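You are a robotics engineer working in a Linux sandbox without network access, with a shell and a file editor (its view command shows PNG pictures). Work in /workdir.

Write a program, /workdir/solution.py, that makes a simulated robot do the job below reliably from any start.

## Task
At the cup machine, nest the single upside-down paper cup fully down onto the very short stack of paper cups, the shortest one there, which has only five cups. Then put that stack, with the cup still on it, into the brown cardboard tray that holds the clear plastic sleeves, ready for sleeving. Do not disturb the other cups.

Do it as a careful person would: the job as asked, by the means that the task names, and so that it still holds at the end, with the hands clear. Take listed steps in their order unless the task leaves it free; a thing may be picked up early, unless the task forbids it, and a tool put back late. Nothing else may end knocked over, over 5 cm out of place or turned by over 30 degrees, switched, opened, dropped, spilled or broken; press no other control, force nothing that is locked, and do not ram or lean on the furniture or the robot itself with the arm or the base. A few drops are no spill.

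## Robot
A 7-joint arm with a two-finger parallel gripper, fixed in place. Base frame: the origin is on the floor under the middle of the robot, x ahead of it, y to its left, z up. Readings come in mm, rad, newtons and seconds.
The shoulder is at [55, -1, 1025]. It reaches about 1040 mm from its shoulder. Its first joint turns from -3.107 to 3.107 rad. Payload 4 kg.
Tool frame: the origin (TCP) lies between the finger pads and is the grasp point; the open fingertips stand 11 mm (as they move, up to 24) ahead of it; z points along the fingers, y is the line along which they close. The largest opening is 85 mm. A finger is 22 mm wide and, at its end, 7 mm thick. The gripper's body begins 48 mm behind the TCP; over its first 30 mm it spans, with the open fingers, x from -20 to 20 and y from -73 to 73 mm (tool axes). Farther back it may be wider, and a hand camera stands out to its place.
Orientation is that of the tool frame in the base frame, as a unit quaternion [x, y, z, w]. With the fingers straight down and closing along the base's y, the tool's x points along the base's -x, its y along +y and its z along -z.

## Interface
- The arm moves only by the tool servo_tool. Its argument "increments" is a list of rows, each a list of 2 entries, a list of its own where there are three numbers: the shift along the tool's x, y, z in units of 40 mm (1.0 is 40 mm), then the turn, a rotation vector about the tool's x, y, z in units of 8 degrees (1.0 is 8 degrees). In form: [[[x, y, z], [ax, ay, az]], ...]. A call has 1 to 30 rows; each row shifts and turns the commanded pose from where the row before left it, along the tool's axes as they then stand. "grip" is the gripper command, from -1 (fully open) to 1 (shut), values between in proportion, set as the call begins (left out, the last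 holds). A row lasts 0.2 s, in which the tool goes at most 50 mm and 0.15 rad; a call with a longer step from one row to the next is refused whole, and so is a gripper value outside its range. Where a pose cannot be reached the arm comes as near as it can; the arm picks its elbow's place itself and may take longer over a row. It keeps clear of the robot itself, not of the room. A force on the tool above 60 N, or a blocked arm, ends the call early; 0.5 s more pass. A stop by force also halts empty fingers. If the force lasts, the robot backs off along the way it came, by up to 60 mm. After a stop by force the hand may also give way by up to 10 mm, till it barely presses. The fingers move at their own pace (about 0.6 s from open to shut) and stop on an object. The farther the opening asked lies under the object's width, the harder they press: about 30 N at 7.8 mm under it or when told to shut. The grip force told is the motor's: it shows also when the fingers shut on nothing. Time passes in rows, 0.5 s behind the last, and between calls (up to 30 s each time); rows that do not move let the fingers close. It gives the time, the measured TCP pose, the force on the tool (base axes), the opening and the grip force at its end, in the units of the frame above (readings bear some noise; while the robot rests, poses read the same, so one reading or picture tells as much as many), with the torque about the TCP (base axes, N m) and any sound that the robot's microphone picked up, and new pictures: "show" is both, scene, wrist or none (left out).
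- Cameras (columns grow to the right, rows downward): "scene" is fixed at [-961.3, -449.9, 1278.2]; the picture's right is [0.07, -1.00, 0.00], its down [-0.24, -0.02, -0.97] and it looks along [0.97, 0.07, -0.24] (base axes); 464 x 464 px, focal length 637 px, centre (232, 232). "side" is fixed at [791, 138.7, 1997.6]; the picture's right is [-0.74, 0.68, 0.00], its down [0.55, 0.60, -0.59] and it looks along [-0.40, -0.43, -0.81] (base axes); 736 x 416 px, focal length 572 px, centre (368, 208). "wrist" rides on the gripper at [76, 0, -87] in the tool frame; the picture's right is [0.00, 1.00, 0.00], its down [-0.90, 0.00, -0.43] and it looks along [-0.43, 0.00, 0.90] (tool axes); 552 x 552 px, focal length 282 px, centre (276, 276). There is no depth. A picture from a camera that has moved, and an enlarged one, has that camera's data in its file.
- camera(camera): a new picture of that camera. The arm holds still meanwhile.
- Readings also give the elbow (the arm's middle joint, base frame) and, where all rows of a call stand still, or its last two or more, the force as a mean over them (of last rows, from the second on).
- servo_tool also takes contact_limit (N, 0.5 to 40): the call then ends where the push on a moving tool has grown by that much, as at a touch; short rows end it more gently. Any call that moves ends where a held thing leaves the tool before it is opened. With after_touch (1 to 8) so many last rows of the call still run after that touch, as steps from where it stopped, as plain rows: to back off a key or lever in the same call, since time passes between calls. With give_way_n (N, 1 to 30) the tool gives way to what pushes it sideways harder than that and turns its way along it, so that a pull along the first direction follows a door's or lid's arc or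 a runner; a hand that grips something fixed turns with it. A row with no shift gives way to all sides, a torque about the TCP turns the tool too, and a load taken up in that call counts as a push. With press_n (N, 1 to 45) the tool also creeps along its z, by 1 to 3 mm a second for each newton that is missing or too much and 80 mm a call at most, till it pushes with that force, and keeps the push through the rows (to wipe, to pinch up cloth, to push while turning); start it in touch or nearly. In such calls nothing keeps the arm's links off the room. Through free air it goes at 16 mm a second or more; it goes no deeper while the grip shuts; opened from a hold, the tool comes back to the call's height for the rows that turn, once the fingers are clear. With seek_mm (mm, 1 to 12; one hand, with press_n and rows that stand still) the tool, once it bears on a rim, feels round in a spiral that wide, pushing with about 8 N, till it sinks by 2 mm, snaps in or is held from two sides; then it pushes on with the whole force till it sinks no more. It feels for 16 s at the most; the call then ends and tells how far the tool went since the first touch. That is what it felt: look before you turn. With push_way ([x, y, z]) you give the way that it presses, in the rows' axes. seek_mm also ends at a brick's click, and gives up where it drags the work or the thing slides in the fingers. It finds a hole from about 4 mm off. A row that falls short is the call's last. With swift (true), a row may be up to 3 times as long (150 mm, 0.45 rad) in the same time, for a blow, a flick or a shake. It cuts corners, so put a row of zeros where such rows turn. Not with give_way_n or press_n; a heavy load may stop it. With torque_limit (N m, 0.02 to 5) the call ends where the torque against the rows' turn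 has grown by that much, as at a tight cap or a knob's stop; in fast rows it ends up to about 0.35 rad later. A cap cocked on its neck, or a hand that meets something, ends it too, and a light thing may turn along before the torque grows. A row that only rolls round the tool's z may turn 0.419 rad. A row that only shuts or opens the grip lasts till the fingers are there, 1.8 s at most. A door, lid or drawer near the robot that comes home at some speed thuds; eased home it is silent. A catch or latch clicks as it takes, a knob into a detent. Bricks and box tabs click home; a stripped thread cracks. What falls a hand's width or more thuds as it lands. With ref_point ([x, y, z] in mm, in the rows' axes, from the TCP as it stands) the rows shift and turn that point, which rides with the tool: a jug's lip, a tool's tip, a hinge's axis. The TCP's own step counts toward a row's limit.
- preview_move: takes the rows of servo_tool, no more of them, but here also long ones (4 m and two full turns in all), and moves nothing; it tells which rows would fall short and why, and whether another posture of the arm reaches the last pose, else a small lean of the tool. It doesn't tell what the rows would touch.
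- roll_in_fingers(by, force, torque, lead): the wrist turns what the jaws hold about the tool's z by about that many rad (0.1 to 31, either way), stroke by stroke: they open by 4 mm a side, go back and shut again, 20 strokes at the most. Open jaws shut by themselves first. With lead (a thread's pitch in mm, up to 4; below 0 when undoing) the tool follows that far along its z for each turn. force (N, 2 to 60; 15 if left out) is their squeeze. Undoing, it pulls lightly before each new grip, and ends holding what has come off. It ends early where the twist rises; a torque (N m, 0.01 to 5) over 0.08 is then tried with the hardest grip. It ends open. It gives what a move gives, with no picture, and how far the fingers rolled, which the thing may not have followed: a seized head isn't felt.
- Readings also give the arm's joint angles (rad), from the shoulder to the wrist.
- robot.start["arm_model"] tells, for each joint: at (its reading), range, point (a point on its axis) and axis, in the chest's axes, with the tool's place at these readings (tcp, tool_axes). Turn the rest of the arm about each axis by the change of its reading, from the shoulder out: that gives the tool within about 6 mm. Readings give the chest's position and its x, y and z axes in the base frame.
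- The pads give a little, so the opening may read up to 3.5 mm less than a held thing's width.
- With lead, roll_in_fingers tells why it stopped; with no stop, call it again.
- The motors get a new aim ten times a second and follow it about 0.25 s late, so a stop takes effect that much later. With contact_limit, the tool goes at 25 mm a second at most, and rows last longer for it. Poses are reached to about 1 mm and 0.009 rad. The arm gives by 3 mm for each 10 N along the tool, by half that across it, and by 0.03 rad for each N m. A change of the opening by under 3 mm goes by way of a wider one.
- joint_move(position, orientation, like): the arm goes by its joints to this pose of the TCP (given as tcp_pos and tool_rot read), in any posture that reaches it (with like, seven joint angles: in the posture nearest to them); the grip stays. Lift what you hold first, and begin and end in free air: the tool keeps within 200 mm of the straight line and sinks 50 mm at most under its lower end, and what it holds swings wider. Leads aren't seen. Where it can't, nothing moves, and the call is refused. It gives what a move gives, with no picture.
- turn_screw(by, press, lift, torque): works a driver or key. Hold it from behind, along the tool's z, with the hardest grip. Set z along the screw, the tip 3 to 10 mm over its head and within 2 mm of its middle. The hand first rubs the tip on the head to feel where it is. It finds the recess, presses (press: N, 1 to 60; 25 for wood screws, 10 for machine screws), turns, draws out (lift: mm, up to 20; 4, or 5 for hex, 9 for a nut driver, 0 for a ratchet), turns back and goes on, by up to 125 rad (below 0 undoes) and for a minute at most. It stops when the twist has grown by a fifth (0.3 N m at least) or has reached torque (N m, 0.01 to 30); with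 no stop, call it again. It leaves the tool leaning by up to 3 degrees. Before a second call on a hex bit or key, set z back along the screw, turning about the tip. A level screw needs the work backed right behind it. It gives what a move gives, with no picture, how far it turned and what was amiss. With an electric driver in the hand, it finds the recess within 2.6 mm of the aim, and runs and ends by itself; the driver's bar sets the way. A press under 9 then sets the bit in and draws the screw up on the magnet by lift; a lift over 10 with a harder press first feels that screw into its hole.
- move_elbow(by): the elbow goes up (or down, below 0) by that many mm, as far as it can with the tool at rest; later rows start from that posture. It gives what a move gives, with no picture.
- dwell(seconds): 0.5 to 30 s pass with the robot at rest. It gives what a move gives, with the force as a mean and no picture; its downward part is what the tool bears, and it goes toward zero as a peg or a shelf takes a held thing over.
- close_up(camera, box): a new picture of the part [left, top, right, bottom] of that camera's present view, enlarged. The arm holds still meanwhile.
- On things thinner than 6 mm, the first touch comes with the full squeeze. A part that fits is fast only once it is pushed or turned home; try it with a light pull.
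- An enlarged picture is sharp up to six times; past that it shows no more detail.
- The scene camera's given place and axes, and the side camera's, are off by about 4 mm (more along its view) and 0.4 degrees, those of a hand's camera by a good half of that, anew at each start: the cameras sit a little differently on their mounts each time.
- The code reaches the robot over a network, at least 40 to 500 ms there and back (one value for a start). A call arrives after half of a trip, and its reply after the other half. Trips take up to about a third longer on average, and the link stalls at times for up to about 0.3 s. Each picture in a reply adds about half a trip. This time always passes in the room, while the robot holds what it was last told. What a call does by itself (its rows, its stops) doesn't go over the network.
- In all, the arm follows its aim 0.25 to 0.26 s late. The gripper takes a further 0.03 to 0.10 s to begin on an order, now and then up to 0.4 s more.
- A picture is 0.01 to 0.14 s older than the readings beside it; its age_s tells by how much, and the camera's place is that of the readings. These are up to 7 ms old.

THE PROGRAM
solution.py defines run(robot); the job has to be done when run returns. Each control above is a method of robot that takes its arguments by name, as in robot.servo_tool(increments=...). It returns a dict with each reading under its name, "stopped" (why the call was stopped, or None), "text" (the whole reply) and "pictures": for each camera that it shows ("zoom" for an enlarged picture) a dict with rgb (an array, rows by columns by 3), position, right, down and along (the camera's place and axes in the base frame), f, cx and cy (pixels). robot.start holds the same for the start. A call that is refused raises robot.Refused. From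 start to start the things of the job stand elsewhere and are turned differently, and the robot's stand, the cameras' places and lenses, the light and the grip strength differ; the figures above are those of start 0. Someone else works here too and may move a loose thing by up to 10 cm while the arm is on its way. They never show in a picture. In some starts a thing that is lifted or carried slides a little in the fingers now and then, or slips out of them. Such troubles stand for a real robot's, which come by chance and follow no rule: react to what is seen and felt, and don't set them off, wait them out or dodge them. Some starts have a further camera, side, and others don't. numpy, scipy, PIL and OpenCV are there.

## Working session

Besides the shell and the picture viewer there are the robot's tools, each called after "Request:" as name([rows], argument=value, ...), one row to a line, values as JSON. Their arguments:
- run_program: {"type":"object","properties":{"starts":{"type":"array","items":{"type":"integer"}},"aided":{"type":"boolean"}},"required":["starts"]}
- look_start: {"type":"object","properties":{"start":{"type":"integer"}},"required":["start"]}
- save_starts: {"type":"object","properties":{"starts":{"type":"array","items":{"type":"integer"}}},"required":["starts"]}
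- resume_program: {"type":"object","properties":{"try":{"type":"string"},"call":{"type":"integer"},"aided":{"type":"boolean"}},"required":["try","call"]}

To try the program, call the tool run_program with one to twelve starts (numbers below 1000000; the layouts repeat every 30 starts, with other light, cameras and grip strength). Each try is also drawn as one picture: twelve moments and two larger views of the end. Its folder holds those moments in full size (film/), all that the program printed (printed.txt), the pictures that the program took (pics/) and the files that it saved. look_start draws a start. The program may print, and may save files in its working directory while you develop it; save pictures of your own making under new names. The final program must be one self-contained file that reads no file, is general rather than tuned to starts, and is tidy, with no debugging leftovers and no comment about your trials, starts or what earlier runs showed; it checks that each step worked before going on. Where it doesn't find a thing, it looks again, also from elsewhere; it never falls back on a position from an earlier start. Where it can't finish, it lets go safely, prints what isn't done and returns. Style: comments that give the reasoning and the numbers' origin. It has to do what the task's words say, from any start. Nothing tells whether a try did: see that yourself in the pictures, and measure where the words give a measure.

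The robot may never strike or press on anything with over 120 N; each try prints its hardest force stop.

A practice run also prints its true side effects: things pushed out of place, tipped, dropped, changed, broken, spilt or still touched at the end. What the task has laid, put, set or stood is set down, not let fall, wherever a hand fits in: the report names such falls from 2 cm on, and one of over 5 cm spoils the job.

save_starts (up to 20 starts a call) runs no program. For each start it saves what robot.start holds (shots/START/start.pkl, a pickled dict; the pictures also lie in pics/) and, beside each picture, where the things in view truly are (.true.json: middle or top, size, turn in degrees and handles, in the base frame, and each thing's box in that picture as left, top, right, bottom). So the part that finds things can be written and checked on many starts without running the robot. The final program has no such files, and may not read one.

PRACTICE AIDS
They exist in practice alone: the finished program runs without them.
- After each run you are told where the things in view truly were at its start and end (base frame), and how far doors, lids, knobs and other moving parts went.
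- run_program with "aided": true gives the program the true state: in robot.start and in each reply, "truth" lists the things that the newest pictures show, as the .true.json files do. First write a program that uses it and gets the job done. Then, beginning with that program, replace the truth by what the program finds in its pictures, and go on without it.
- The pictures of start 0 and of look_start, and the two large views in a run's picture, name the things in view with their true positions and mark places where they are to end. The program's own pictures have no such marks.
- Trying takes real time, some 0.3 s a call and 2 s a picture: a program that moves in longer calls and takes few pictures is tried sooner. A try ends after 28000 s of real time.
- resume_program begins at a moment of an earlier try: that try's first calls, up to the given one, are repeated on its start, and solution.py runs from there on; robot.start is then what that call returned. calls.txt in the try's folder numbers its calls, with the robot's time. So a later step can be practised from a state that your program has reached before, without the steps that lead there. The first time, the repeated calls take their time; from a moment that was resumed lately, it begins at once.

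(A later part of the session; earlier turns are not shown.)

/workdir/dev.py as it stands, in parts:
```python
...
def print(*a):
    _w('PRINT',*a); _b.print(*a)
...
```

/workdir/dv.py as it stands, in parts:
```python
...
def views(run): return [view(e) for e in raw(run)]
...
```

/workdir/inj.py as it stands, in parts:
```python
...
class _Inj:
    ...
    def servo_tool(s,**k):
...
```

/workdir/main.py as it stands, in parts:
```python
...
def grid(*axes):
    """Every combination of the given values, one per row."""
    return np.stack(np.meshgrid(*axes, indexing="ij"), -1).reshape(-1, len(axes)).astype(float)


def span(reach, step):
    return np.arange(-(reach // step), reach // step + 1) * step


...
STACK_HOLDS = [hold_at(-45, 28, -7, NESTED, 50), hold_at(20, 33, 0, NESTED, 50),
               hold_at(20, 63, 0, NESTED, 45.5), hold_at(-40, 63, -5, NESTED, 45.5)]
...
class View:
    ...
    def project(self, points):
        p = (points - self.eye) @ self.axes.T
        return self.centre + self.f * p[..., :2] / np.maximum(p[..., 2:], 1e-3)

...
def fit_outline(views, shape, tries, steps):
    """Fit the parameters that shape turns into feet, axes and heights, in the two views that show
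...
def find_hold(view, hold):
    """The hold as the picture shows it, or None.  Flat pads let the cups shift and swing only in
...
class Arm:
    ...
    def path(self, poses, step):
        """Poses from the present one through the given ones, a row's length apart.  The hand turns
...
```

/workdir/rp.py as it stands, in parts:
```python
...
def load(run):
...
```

View /tmp/a.png

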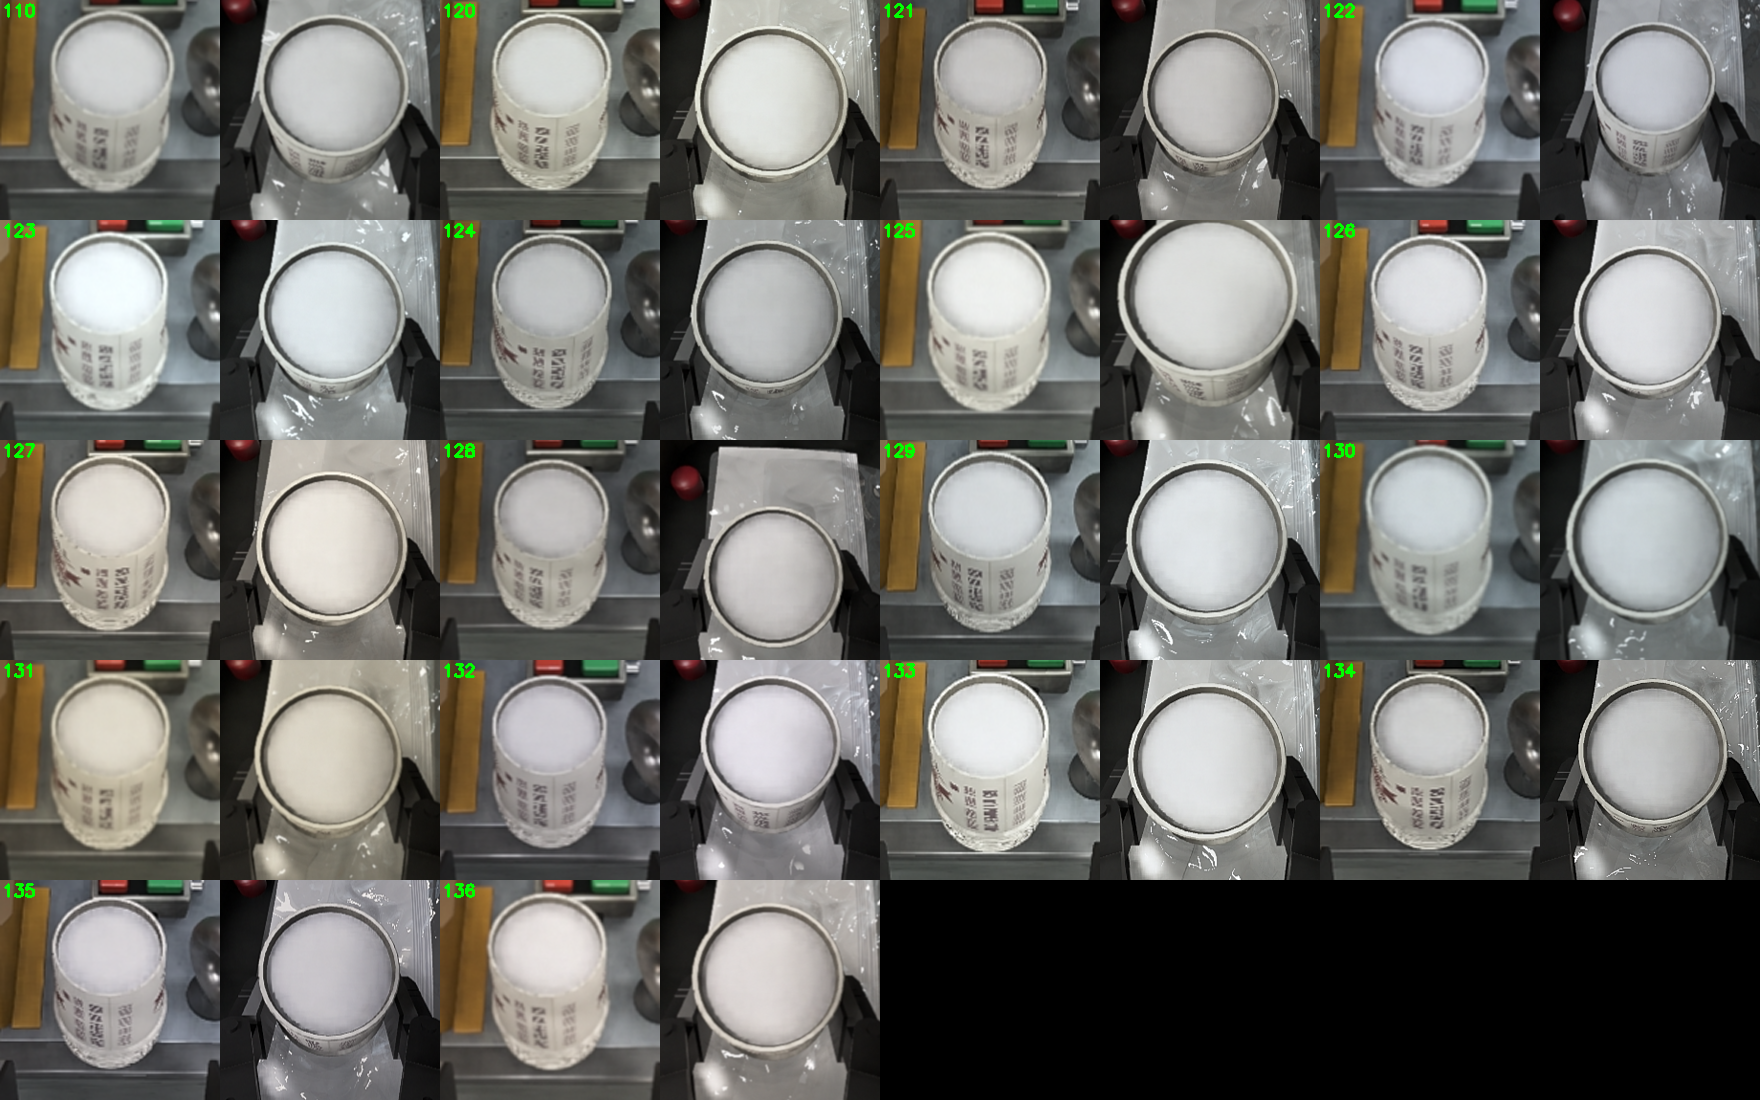

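```bash
cd /workdir && cat > t_end.py <<'E'
import sys,numpy as np,cv2,main as m,rp
from multiprocessing import Pool
def one(run):
    Vs,arm=rp.load(run)
    low=[v for v in Vs if v.eye[2]<1260]; h=m.STACK_HOLDS[0]; s=run
    for v in low[-2:]:
        g=m.find_hold(v,h)
        if g is None: s+=' | none tcp z %.1f'%v.tcp[2]; continue
        foot=v.tcp+v.tool@g.foot; top=foot+v.tool@g.axis*75
        s+=' | tcp z %.1f slid %s tilt %.0f top z %.1f'%(v.tcp[2],(g.foot-h.foot).round(0),g.tilt-h.tilt,top[2])
    # height in the last survey
    F=Vs[-6:]; c=foot
    tries=m.grid(c[0]+m.span(14,2),c[1]+m.span(14,2),[761.5],np.arange(60,96,2))
    fit,val=m.fit_outline(F[:3],lambda f:(f[:,:3],m.UP,f[:,3]),tries,(1.6,1.6,0,1.6))
    return s+' | final h %.1f (%.2f)'%(fit[3],val)
if __name__=='__main__':
    with Pool(2) as p:
        for o in p.map(one,sys.argv[1:]): print(o)
E
python t_end.py $(cd runs; ls -d 030_* 031_*); sed -n 55,75p runs/031_start125/calls.txt | tr '\n' ';'; ls runs/031_start125/film; python - <<'E'
import rp,cv2,numpy as np
Vs,_=rp.load('031_start125'); low=[v for v in Vs if v.eye[2]<1260]
ims=[v.rgb[:,:,::-1] for v in low[-2:]]
v=Vs[-6]; u=v.project(np.array([-84,-398,800.])); ims.append(cv2.resize(cv2.getRectSubPix(v.rgb[:,:,::-1].copy(),(110,110),tuple(map(float,u))),(552,552),interpolation=cv2.INTER_CUBIC))
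cv2.imwrite('/tmp/a.png',np.hstack(ims).clip(0,255).astype(np.uint8))
E
```

```text
030_start110 | tcp z 939.9 slid [-0. -0.  2.] tilt -3 top z 985.4 | tcp z 790.4 slid [-1. -0.  1.] tilt -4 top z 835.9 | final h 77.5 (0.50)
030_start120 | tcp z 940.8 slid [ 0. -0. -2.] tilt 0 top z 989.2 | tcp z 788.9 slid [ 0. -0. -1.] tilt 0 top z 836.9 | final h 71.0 (0.49)
030_start121 | tcp z 939.7 slid [ 0. -0. -0.] tilt 0 top z 987.2 | tcp z 789.5 slid [ 0. -0.  0.] tilt 0 top z 836.5 | final h 72.3 (0.55)
030_start122 | tcp z 940.2 slid [1. 0. 2.] tilt -1 top z 987.0 | tcp z 795.3 slid [-2.  0.  4.] tilt -4 top z 837.8 | final h 78.0 (0.54)
030_start123 | tcp z 939.0 slid [ 1.  1. -0.] tilt -0 top z 987.2 | tcp z 789.4 slid [ 1.  0. -0.] tilt -0 top z 837.2 | final h 77.4 (0.52)
030_start124 | tcp z 937.0 slid [ 1. -1.  1.] tilt -0 top z 984.1 | tcp z 789.6 slid [ 1. -1.  2.] tilt 0 top z 835.9 | final h 75.6 (0.52)
031_start125 | tcp z 940.2 slid [ 1.  1. -0.] tilt -3 top z 987.7 | tcp z 792.7 slid [ 6.  0. -8.] tilt -6 top z 849.9 | final h 74.0 (0.52)
031_start126 | tcp z 936.7 slid [ 1. -0. -0.] tilt 0 top z 984.6 | tcp z 789.2 slid [ 0. -0. -0.] tilt 0 top z 836.6 | final h 71.8 (0.49)
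031_start127 | tcp z 939.9 slid [-2. -0. -2.] tilt -1 top z 987.1 | tcp z 790.2 slid [-2. -0. -1.] tilt -1 top z 836.9 | final h 66.4 (0.53)
031_start128 | tcp z 940.0 slid [-10.  -0.  -7.] tilt -5 top z 984.6 | tcp z 795.1 slid [3. 0. 9.] tilt 15 top z 834.8 | final h 69.5 (0.56)
031_start129 | tcp z 940.4 slid [ 0. -1. -2.] tilt -1 top z 988.8 | tcp z 788.5 slid [ 1. -1.  4.] tilt 1 top z 833.6 | final h 69.2 (0.44)
031_start130 | tcp z 938.5 slid [ 1. -0. -1.] tilt -0 top z 986.9 | tcp z 790.0 slid [ 0. -0. -1.] tilt -0 top z 838.1 | final h 68.6 (0.54)
031_start131 | tcp z 938.5 slid [ 1. -1. -1.] tilt -0 top z 986.8 | tcp z 789.3 slid [ 0. -1. -0.] tilt -0 top z 836.9 | final h 75.7 (0.51)
031_start132 | tcp z 937.6 slid [3. 0. 1.] tilt -2 top z 986.3 | tcp z 790.8 slid [2. 0. 0.] tilt -3 top z 839.3 | final h 70.1 (0.49)
031_start133 | tcp z 939.8 slid [-0. -0. -1.] tilt -0 top z 987.8 | tcp z 789.1 slid [-1. -0. -1.] tilt -0 top z 836.4 | final h 67.7 (0.48)
031_start134 | tcp z 939.8 slid [ 2.  1. -1.] tilt -1 top z 988.7 | tcp z 788.8 slid [ 1.  1. -1.] tilt -2 top z 837.6 | final h 65.4 (0.52)
031_start135 | tcp z 938.9 slid [ 2.  0. -1.] tilt -0 top z 988.1 | tcp z 788.5 slid [ 2.  0. -1.] tilt -1 top z 837.3 | final h 69.6 (0.50)
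031_start136 | tcp z 938.0 slid [ 2.  0. -2.] tilt -0 top z 987.2 | tcp z 788.9 slid [ 2. -0. -0.] tilt 0 top z 837.5 | final h 73.1 (0.49)
55 142.2 s servo_tool;56 146.2 s servo_tool;57 148.1 s move_elbow;58 149.6 s servo_tool;59 150.5 s servo_tool;60 156.3 s servo_tool;61 160.1 s servo_tool;62 160.9 s servo_tool;63 167.1 s servo_tool;64 168.5 s servo_tool;65 169.8 s servo_tool;66 172.3 s servo_tool;67 175.3 s servo_tool;68 176.5 s servo_tool;69 177.6 s servo_tool;70 178.4 s servo_tool;71 181.6 s joint_move;72 182.4 s servo_tool;73 184.9 s joint_move;74 185.7 s servo_tool;75 191.4 s joint_move;00_0s.png
01_15s.png
02_25s.png
03_47s.png
04_58s.png
05_80s.png
06_95s.png
07_110s.png
08_130s.png
09_156s.png
10_177s.png
11_198s.png
```

View /tmp/a.png

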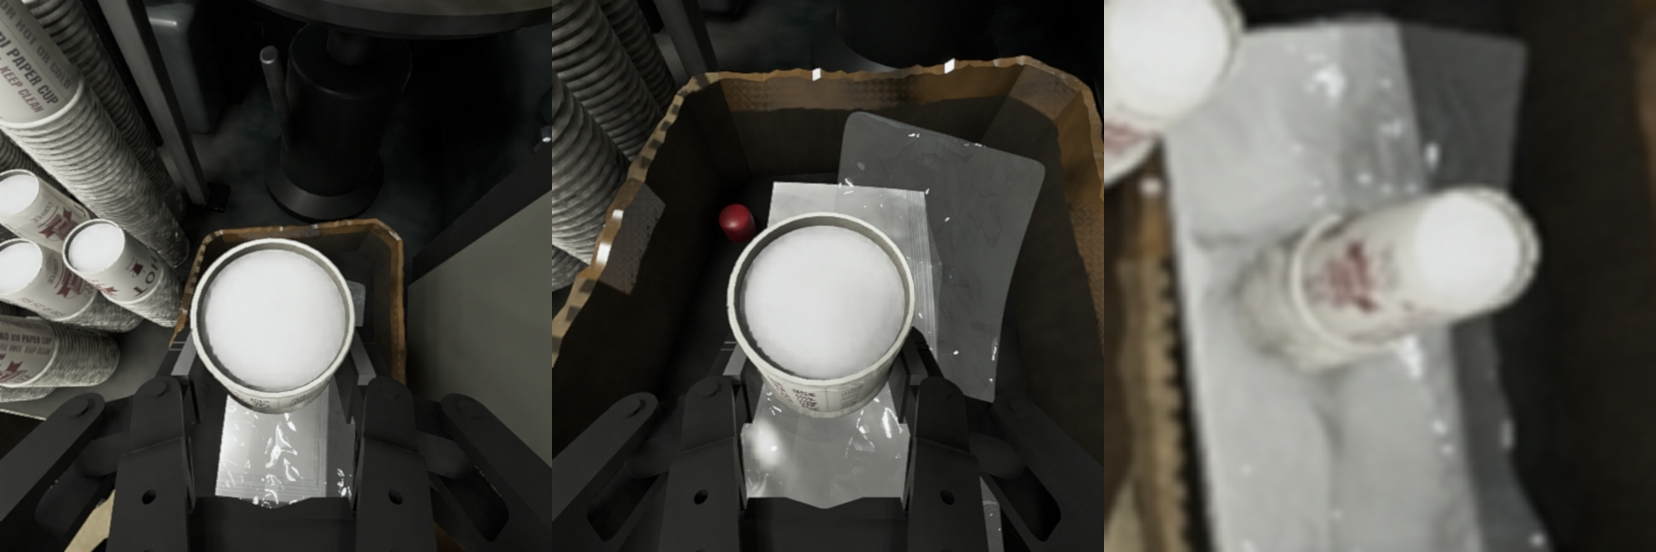

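```bash
cd /workdir && ls runs/031_start125/pics | grep png | tr '\n' ' '; cat > solution.py <<'E'
import numpy as np
def show(tag,r):
    s=f"{tag} tcp {r['tcp_pos']} op {r['opening']} gf {r['gripper_force']} F {r['contact_force']}"
    for t in r.get('truth') or []:
        if ('cup' in t['name']) and np.linalg.norm(np.array(t['centre'][:2])-r['tcp_pos'][:2])<70: s+=f" | {t['name']} {t['centre']} tilt {t['tilt']}"
    print(s)
def run(robot):
    print(robot.start['text'][:200].replace('\n',' '), robot.start['stopped'])
    show('now',robot.camera(camera='wrist'))
E
```

```text
000_scene.png 000_side.png 000_wrist.png 008_wrist.png 012_wrist.png 014_wrist.png 017_wrist.png 024_wrist.png 026_wrist.png 029_wrist.png 032_wrist.png 034_wrist.png 037_wrist.png 041_wrist.png 052_wrist.png 055_wrist.png 059_wrist.png 069_wrist.png 081_wrist.png 085_wrist.png 096_wrist.png 098_wrist.png 100_wrist.png 103_wrist.png 105_wrist.png 107_wrist.png 
```

Request:
resume_program(try="031_start125", call=67, aided=true)

```text
start 125: the program crashed; ended at 173 s after 1 calls; force stops 0; side effects: none; picture: runs/032_start125/film.png
truly, at the start (base frame, mm): paper cup stack middle [668.0, 70.0, 970.0], turned 72.0 degrees; cardboard tray middle [524.0, -392.0, 784.0], turned -90.0 degrees; top cup middle [478.0, -72.0, 876.0], turned -60.0 degrees; top cup middle [571.0, -146.0, 918.0], turned -35.0 degrees; top cup middle [491.0, -174.0, 859.0], turned 179.0 degrees; top cup middle [528.0, -103.0, 880.0], turned -90.0 degrees; top cup middle [476.0, -18.0, 872.0], turned 106.0 degrees; top cup middle [512.0, -221.0, 859.0], turned -141.0 degrees; top cup middle [627.0, -114.0, 939.0], turned 60.0 degrees; top cup middle [642.0, -259.0, 968.0], turned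 164.0 degrees; paper cup stack middle [572.0, -147.0, 865.0], turned -35.0 degrees; top cup middle [579.0, -94.0, 880.0], turned 180.0 degrees; paper cup stack middle [479.0, -70.0, 823.0], turned -60.0 degrees; paper cup stack middle [490.0, -174.0, 815.0], turned 179.0 degrees; top cup middle [676.0, -96.0, 977.0], turned -123.0 degrees; paper cup stack middle [529.0, -102.0, 825.0], turned -90.0 degrees
truly, at the end (base frame, mm): paper cup stack middle [536.0, -404.0, 797.0], turned 78.0 degrees; cardboard tray middle [524.0, -392.0, 784.0], turned -90.0 degrees; top cup middle [478.0, -72.0, 876.0], turned -60.0 degrees; top cup middle [476.0, -18.0, 872.0], turned 106.0 degrees; top cup middle [528.0, -103.0, 880.0], turned -90.0 degrees; top cup middle [571.0, -146.0, 918.0], turned -35.0 degrees; top cup middle [627.0, -114.0, 939.0], turned 60.0 degrees; top cup middle [491.0, -174.0, 859.0], turned 179.0 degrees; top cup middle [579.0, -94.0, 880.0], turned 180.0 degrees; paper cup stack middle [479.0, -70.0, 823.0], turned -60.0 degrees; paper cup stack middle [477.0, -16.0, 821.0], turned 106.0 degrees; top cup middle [676.0, -96.0, 977.0], turned -123.0 degrees; paper cup stack middle [572.0, -147.0, 865.0], turned -35.0 degrees; paper cup stack middle [529.0, -102.0, 825.0], turned -90.0 degrees; top cup middle [512.0, -221.0, 859.0], turned -141.0 degrees; paper cup stack middle [627.0, -115.0, 886.0], turned 60.0 degrees
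truly, parts that move: deck start button slides from 0 (shut) to 3 (open) mm: -0 at the start, -0 to -0 on the way, -0 at the end; deck stop button slides from 0 (shut) to 3 (open) mm: -0 at the start, -0 to -0 on the way, -0 at the end; red stop button slides from 0 (shut) to 4 (open) mm: -0 at the start, -0 to -0 on the way, -0 at the end; mould carousel turns from 0 (shut) to 360 (open) degrees: 0 at the start, 0 to 0 on the way, 0 at the end
time: 173.0 tcp_pos: [397.1, -52.2, 1121.5] tool_rot: [0.965, -0.001, 0.261, 0.0] contact_force: [0.6, -0.1, -1.1] moment: [-0.02, -0.01, 0.02] opening: 85.2 gripper_force: 0.1 joint angles: [-1.456,  None
Traceback (most recent call last):
  File "solution.py", line 9, in run
    show('now',robot.camera(camera='wrist'))
    ~~~~^^^^^^^^^^^^^^^^^^^^^^^^^^^^^^^^^^^^
  File "solution.py", line 3, in show
    s=f"{tag} tcp {r['tcp_pos']} op {r['opening']} gf {r['gripper_force']} F {r['contact_force']}"
                   ~^^^^^^^^^^^
KeyError: 'tcp_pos'
```

```bash
cd /workdir && cat > solution.py <<'E'
import numpy as np
S=[[[0,0,0],[0,0,0]]]
def show(tag,r):
    s=f"{tag} tcp {r['tcp_pos']} op {r['opening']} gf {r['gripper_force']} F {r['contact_force']}"
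    for t in r.get('truth') or []:
        if ('cup' in t['name']) and np.linalg.norm(np.array(t['centre'][:2])-r['tcp_pos'][:2])<90: s+=f" | {t['name']} {t['centre']} tilt {t['tilt']}"
    print(s)
def run(robot):
    print(robot.start['stopped'])
    show('now',robot.servo_tool(increments=S,show='wrist'))
    show('open',robot.servo_tool(increments=S*2,grip=1-2*60/85,show='wrist'))
    show('back',robot.servo_tool(increments=[[[0,0,-.5],[0,0,0]]]*3,show='wrist'))
E
```

```text
(no output)
```

Request:
resume_program(try="031_start125", call=61, aided=true)

```text
start 125: the program ran to its end; ended at 162 s after 3 calls; force stops 0; side effects: none; picture: runs/033_start125/film.png
truly, at the start (base frame, mm): paper cup stack middle [668.0, 70.0, 970.0], turned 72.0 degrees; cardboard tray middle [524.0, -392.0, 784.0], turned -90.0 degrees; top cup middle [478.0, -72.0, 876.0], turned -60.0 degrees; top cup middle [571.0, -146.0, 918.0], turned -35.0 degrees; top cup middle [491.0, -174.0, 859.0], turned 179.0 degrees; top cup middle [528.0, -103.0, 880.0], turned -90.0 degrees; top cup middle [476.0, -18.0, 872.0], turned 106.0 degrees; top cup middle [512.0, -221.0, 859.0], turned -141.0 degrees; top cup middle [627.0, -114.0, 939.0], turned 60.0 degrees; top cup middle [642.0, -259.0, 968.0], turned 164.0 degrees; paper cup stack middle [572.0, -147.0, 865.0], turned -35.0 degrees; top cup middle [579.0, -94.0, 880.0], turned 180.0 degrees; paper cup stack middle [479.0, -70.0, 823.0], turned -60.0 degrees; paper cup stack middle [490.0, -174.0, 815.0], turned 179.0 degrees; top cup middle [676.0, -96.0, 977.0], turned -123.0 degrees; paper cup stack middle [529.0, -102.0, 825.0], turned -90.0 degrees
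truly, at the end (base frame, mm): paper cup stack middle [537.0, -405.0, 797.0], turned 78.0 degrees; cardboard tray middle [524.0, -392.0, 784.0], turned -90.0 degrees; top cup middle [537.0, -405.0, 813.0], turned 94.0 degrees; plastic sleeve middle [528.0, -437.0, 770.0]; plastic sleeve middle [534.0, -410.0, 764.0]; block of sleeves middle [535.0, -409.0, 757.0]; red plastic end cap middle [600.0, -339.0, 762.0], turned -90.0 degrees; paper cup stack middle [582.0, -283.0, 821.0], turned -12.0 degrees; paper cup stack middle [512.0, -222.0, 815.0], turned -141.0 degrees; paper cup stack middle [564.0, -234.0, 819.0], turned 100.0 degrees; top cup middle [512.0, -221.0, 859.0], turned -141.0 degrees; paper cup stack middle [642.0, -259.0, 819.0], turned 164.0 degrees; paper cup stack middle [642.0, -259.0, 916.0], turned 164.0 degrees; paper cup stack middle [610.0, -209.0, 821.0], turned 71.0 degrees; paper cup stack middle [490.0, -174.0, 815.0], turned 179.0 degrees; top cup middle [491.0, -174.0, 859.0], turned 179.0 degrees
truly, parts that move: deck start button slides from 0 (shut) to 3 (open) mm: -0 at the start, -0 to -0 on the way, -0 at the end; deck stop button slides from 0 (shut) to 3 (open) mm: -0 at the start, -0 to -0 on the way, -0 at the end; red stop button slides from 0 (shut) to 4 (open) mm: -0 at the start, -0 to -0 on the way, -0 at the end; mould carousel turns from 0 (shut) to 360 (open) degrees: 0 at the start, 0 to 0 on the way, 0 at the end
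stopped in row 14: the force on the tool changed by as much as was asked; the commanded pose now lies on the row's line, as far along as the tool got
now tcp [528.7, -405.2, 795.6] op 50.2 gf 21.1 F [-0.2, -1.4, 1.6] | paper cup stack [537.0, -404.0, 797.0] tilt 1 | top cup [537.0, -404.0, 814.0] tilt 1
open tcp [528.5, -404.9, 795.0] op 60.0 gf 0.0 F [0.7, -0.2, -0.7] | paper cup stack [537.0, -405.0, 797.0] tilt 1 | top cup [537.0, -405.0, 813.0] tilt 0
back tcp [483.9, -412.2, 835.8] op 60.0 gf 0.1 F [-0.1, 0.7, 0.1] | paper cup stack [537.0, -405.0, 797.0] tilt 1 | top cup [537.0, -405.0, 813.0] tilt 0
```

```bash
cd /workdir && cp main.py solution.py && python - <<'E'
import glob,pickle,numpy as np
for p in sorted(glob.glob('runs/0[12]*/views.pkl')):
    V=pickle.load(open(p,'rb'))
    if not V or not V[0].get('truth'): continue
    s=''
    for k,e in enumerate(V):
        T=e['truth'] or []
        st=[t for t in T if t['name']=='paper cup stack' and max(t['size'])<100]
        if not st: continue
        c=np.array(st[0]['centre'])
        cu=[t for t in T if t['name']=='top cup' and np.linalg.norm(np.array(t['centre'])-c)<38]
        if cu: s+=' %d:%.0f(z%.0f)'%(k,np.linalg.norm(np.array(cu[0]['centre'])-c),c[2])
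    print(p[5:-10],s)
E
python - <<'E'
import sys; sys.path.insert(0,'/workdir')
import rp,cv2,numpy as np
ims=[];i2=[]
for r in ['031_start125','030_start122','031_start130','031_start136']:
    Vs,_=rp.load(r)
    v=Vs[-6]; u=v.project(np.array([-84,-398,800.])); ims.append(cv2.resize(cv2.getRectSubPix(v.rgb[:,:,::-1].copy(),(90,90),tuple(map(float,u))),(400,400),interpolation=cv2.INTER_CUBIC))
    v=Vs[-5]; u=v.project(np.array([-84,-398,800.])); i2.append(cv2.resize(cv2.getRectSubPix(v.rgb[:,:,::-1].copy(),(90,90),tuple(map(float,u))),(400,400),interpolation=cv2.INTER_CUBIC))
cv2.imwrite('/tmp/a.png',np.vstack([np.hstack(ims),np.hstack(i2)]).clip(0,255).astype(np.uint8))
E
```

```text
013_start19  12:15(z970) 13:15(z970) 14:15(z970) 17:15(z970) 18:15(z947) 23:15(z797)
013_start32  11:15(z970) 12:14(z951) 17:14(z797)
013_start36  12:15(z970) 13:15(z970) 14:15(z970) 17:15(z970) 18:15(z946) 23:15(z797)
013_start37  12:15(z970) 13:14(z946) 18:15(z797)
013_start52 
013_start53  12:15(z970) 13:15(z970) 14:15(z970) 17:15(z970) 18:15(z949) 23:15(z797)
014_start31  12:15(z970) 13:14(z946) 18:15(z797)
014_start33  11:15(z970) 12:15(z949) 17:14(z797)
014_start35  11:15(z970) 12:15(z943) 17:15(z797)
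014_start36  12:15(z970) 13:15(z949) 18:15(z797)
014_start38  12:15(z1020) 13:15(z788) 14:15(z785) 15:15(z785) 19:15(z785) 20:15(z785) 24:15(z785) 25:15(z785) 29:15(z785) 30:15(z785) 34:15(z785) 35:15(z785) 39:15(z785) 40:15(z785) 44:15(z785) 45:15(z785)
014_start39  12:15(z970) 13:15(z947) 18:15(z797)
014_start40  11:14(z1023) 12:15(z789) 13:15(z785) 14:15(z785) 18:15(z785) 23:15(z785) 24:15(z785) 28:15(z785) 33:15(z785) 34:15(z785) 38:15(z785) 43:15(z785) 44:15(z785)
014_start41  11:15(z970) 12:15(z947) 17:14(z797)
014_start42  12:15(z970) 13:15(z944) 18:15(z797)
014_start52  12:15(z970) 13:15(z947) 18:15(z797)
015_start38  13:15(z971) 14:15(z970) 15:15(z945) 16:14(z800) 21:15(z797)
015_start40  12:14(z971) 13:15(z970) 14:15(z944) 15:15(z796) 20:15(z797)
015_start43  13:14(z971) 14:15(z970) 15:15(z946) 16:14(z797) 21:15(z797)
015_start44  13:14(z971) 14:14(z971) 15:15(z970) 16:14(z953) 17:15(z797) 18:15(z822) 19:15(z786) 20:15(z785) 21:15(z785) 25:15(z785) 26:14(z942) 27:15(z797) 32:15(z797)
015_start45  12:14(z971) 13:15(z970) 14:15(z946) 15:15(z796) 20:15(z797)
015_start46  12:14(z971) 13:15(z970) 14:15(z948) 15:15(z945) 16:15(z814) 17:14(z786) 18:15(z785) 19:15(z785) 22:15(z785) 26:15(z785) 27:15(z785) 30:15(z785) 34:15(z785) 35:15(z785) 38:15(z785) 42:15(z785) 43:15(z785)
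015_start47  12:14(z971) 13:15(z970) 14:15(z947) 15:15(z796) 20:14(z797)
015_start48  12:14(z971) 13:15(z970) 14:15(z946) 15:15(z797) 20:15(z797)
015_start49  13:14(z971) 14:15(z970) 15:14(z947) 16:15(z796) 21:15(z797)
015_start50  13:14(z971) 14:15(z970) 15:15(z945) 16:15(z799) 21:15(z797)
015_start51  16:15(z971) 17:15(z970) 18:15(z946) 19:15(z796) 24:15(z797)
015_start54  12:15(z971) 13:15(z970) 14:15(z950) 15:14(z797) 20:15(z797)
017_start44  13:14(z971) 14:14(z971) 15:15(z970) 16:15(z948) 17:15(z796) 22:15(z797)
017_start46  12:14(z971) 13:15(z970) 14:15(z951) 15:14(z797) 20:15(z797)
017_start55  13:14(z971) 14:15(z970) 15:14(z950) 16:15(z796) 21:15(z797)
017_start56  12:14(z971) 13:15(z970) 14:14(z949) 15:14(z798) 20:15(z797)
017_start57  13:14(z971) 14:15(z970) 15:15(z938) 16:15(z797) 21:15(z797)
017_start58  13:14(z971) 14:15(z970) 15:14(z949) 16:15(z797) 21:15(z797)
017_start59  13:15(z971) 14:15(z970) 15:15(z947) 16:14(z797) 21:15(z797)
017_start60  12:14(z971) 13:15(z970) 14:15(z947) 15:14(z797) 20:15(z797)
018_start58  13:14(z971) 14:15(z970) 15:15(z948) 16:15(z797) 19:15(z797)
018_start61  13:14(z971) 14:15(z970) 15:14(z947) 16:15(z797) 19:15(z797)
018_start62  12:15(z971) 13:15(z970) 14:15(z948) 15:15(z796) 18:15(z797)
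018_start63  12:15(z971) 13:15(z970) 14:14(z948) 15:15(z797) 18:15(z797)
018_start64  13:14(z971) 14:15(z970) 15:14(z941) 16:14(z798) 19:15(z797)
018_start65  12:14(z971) 13:15(z970) 14:15(z948) 15:15(z800) 18:15(z797)
018_start66  13:15(z971) 14:15(z970) 15:15(z946) 16:15(z796) 19:15(z797)
018_start67  12:14(z971) 13:15(z970) 14:15(z938) 15:15(z796) 18:15(z796)
018_start68  13:14(z971) 14:15(z970) 15:15(z946) 16:15(z796) 19:15(z797)
018_start69  13:14(z971) 14:15(z970) 15:15(z946) 16:14(z797) 19:15(z797)
020_start11  12:14(z971) 13:15(z970) 14:15(z946) 15:14(z797) 18:15(z797)
020_start4  13:14(z971) 14:15(z970) 15:15(z947) 16:15(z798) 19:15(z797)
021_start0  11:15(z970) 14:15(z970) 15:15(z970) 16:15(z970) 17:15(z970) 18:14(z947) 19:15(z797) 22:15(z797)
021_start19  12:16(z970) 15:16(z970) 16:16(z970) 17:16(z970) 18:15(z970) 19:15(z947) 20:15(z797) 23:15(z797)
022_start1  19:14(z971) 20:15(z970) 21:14(z947) 22:14(z797) 25:15(z797)
022_start2  13:14(z971) 14:15(z970) 15:15(z947) 16:15(z796) 19:15(z797)
022_start3  13:15(z971) 14:15(z970) 15:15(z947) 16:15(z800) 19:15(z797)
022_start5  12:15(z971) 13:15(z970) 14:15(z946) 15:15(z815) 16:15(z786) 20:15(z785) 21:15(z785) 22:15(z785) 23:15(z946) 24:15(z796) 27:14(z797)
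022_start6  19:15(z971) 20:15(z970) 21:14(z947) 22:15(z796) 25:15(z797)
022_start7 
022_start8  13:14(z971) 14:15(z970) 23:15(z790) 38:15(z790) 53:15(z790)
022_start9  13:14(z971) 14:15(z970) 17:15(z797) 20:15(z797) 23:15(z797)
023_start7  32:14(z971) 33:15(z970) 34:14(z947) 35:15(z796) 38:15(z797)
023_start8  13:15(z971) 14:15(z970) 20:15(z790)
023_start9  13:15(z971) 14:15(z970) 17:15(z797) 20:15(z797) 23:15(z797) 26:15(z797) 29:15(z797) 32:15(z797) 33:15(z946) 34:14(z797) 37:15(z797)
024_start12  13:15(z971) 14:15(z970) 15:15(z803) 16:14(z786) 20:15(z785) 21:15(z785) 22:15(z785) 23:15(z947) 24:14(z797) 27:15(z797)
024_start7 
024_start8  13:15(z971) 14:15(z970)
025_start10 
025_start7  26:14(z971) 27:15(z970) 28:15(z946) 29:14(z797) 32:15(z797)
025_start8  13:14(z971) 14:15(z970) 20:15(z790) 21:15(z802) 22:16(z774) 27:14(z774) 32:14(z774) 33:14(z774) 38:15(z774) 39:15(z774) 44:15(z774) 45:15(z774) 50:15(z774) 51:15(z774) 56:15(z774) 57:15(z774) 62:15(z774) 63:15(z774) 64:15(z814) 65:14(z786) 70:15(z785) 74:15(z785) 75:15(z785) 76:15(z785) 77:15(z785) 81:15(z785) 82:15(z785) 83:15(z785) 84:14(z947) 85:15(z797)
025_start9  13:14(z971) 14:15(z970) 20:15(z773) 21:15(z815) 22:14(z786) 26:15(z785) 27:15(z785) 28:15(z785) 29:15(z785) 30:15(z945) 31:15(z796) 34:15(z797)
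026_start10 
026_start12  19:15(z971) 20:15(z970) 21:15(z946) 22:14(z797) 25:15(z797)
026_start13  13:15(z971) 14:15(z970) 17:15(z797) 20:15(z797) 23:15(z797) 26:15(z797) 29:15(z797) 32:15(z797) 35:15(z797)
026_start14 
026_start15  12:14(z971) 13:15(z970) 19:15(z790) 20:16(z804) 21:14(z774) 26:14(z774) 27:14(z774) 28:16(z789) 29:15(z787) 30:14(z802) 31:14(z774) 36:14(z774) 37:14(z774) 42:15(z774) 43:15(z774) 44:15(z816) 45:15(z786)
026_start8  13:14(z971) 14:15(z970) 20:15(z774) 21:14(z816) 22:14(z786) 26:15(z785) 27:15(z785) 28:15(z785) 29:15(z785) 30:14(z947) 31:15(z796) 34:15(z797)
027_start10 
027_start15  12:14(z971) 13:15(z970) 19:15(z774) 20:14(z813) 21:15(z791) 27:14(z774) 33:14(z774) 34:16(z813) 35:16(z790) 39:16(z785) 40:16(z785) 44:16(z785) 45:16(z785) 49:16(z785) 50:16(z785) 54:16(z785) 55:16(z785)
027_start16  42:15(z971) 43:15(z970) 44:15(z948) 45:15(z797) 48:15(z797)
027_start17  12:14(z971) 13:15(z970) 19:15(z790) 20:14(z801) 21:14(z774) 26:14(z774) 27:14(z774) 28:15(z804) 29:15(z775) 34:15(z773) 35:15(z773) 36:15(z815) 37:15(z788) 41:15(z785) 42:15(z785) 43:15(z785) 47:15(z785) 48:15(z785) 52:15(z785) 53:15(z785) 54:15(z785) 59:15(z774) 60:15(z774) 61:14(z804) 62:15(z774) 66:15(z773) 68:15(z773) 74:15(z773) 80:15(z773) 84:15(z773) 86:15(z773)
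027_start18  13:14(z971) 14:15(z970) 15:15(z947) 16:14(z797) 19:15(z797)
027_start19  19:14(z971) 20:15(z970) 21:14(z949) 22:15(z796) 25:15(z797)
028_start17  12:14(z971) 13:15(z970)
028_start20  12:16(z970) 15:16(z970) 16:16(z970) 17:16(z970) 18:15(z970) 19:15(z946) 20:15(z796) 23:16(z797)
028_start21  19:14(z971) 20:15(z970) 21:15(z949) 22:15(z796) 25:15(z797)
028_start22  13:14(z971) 14:15(z970) 15:15(z946) 18:15(z797) 21:15(z797) 24:15(z797)
028_start23  13:15(z971) 14:15(z970)
```

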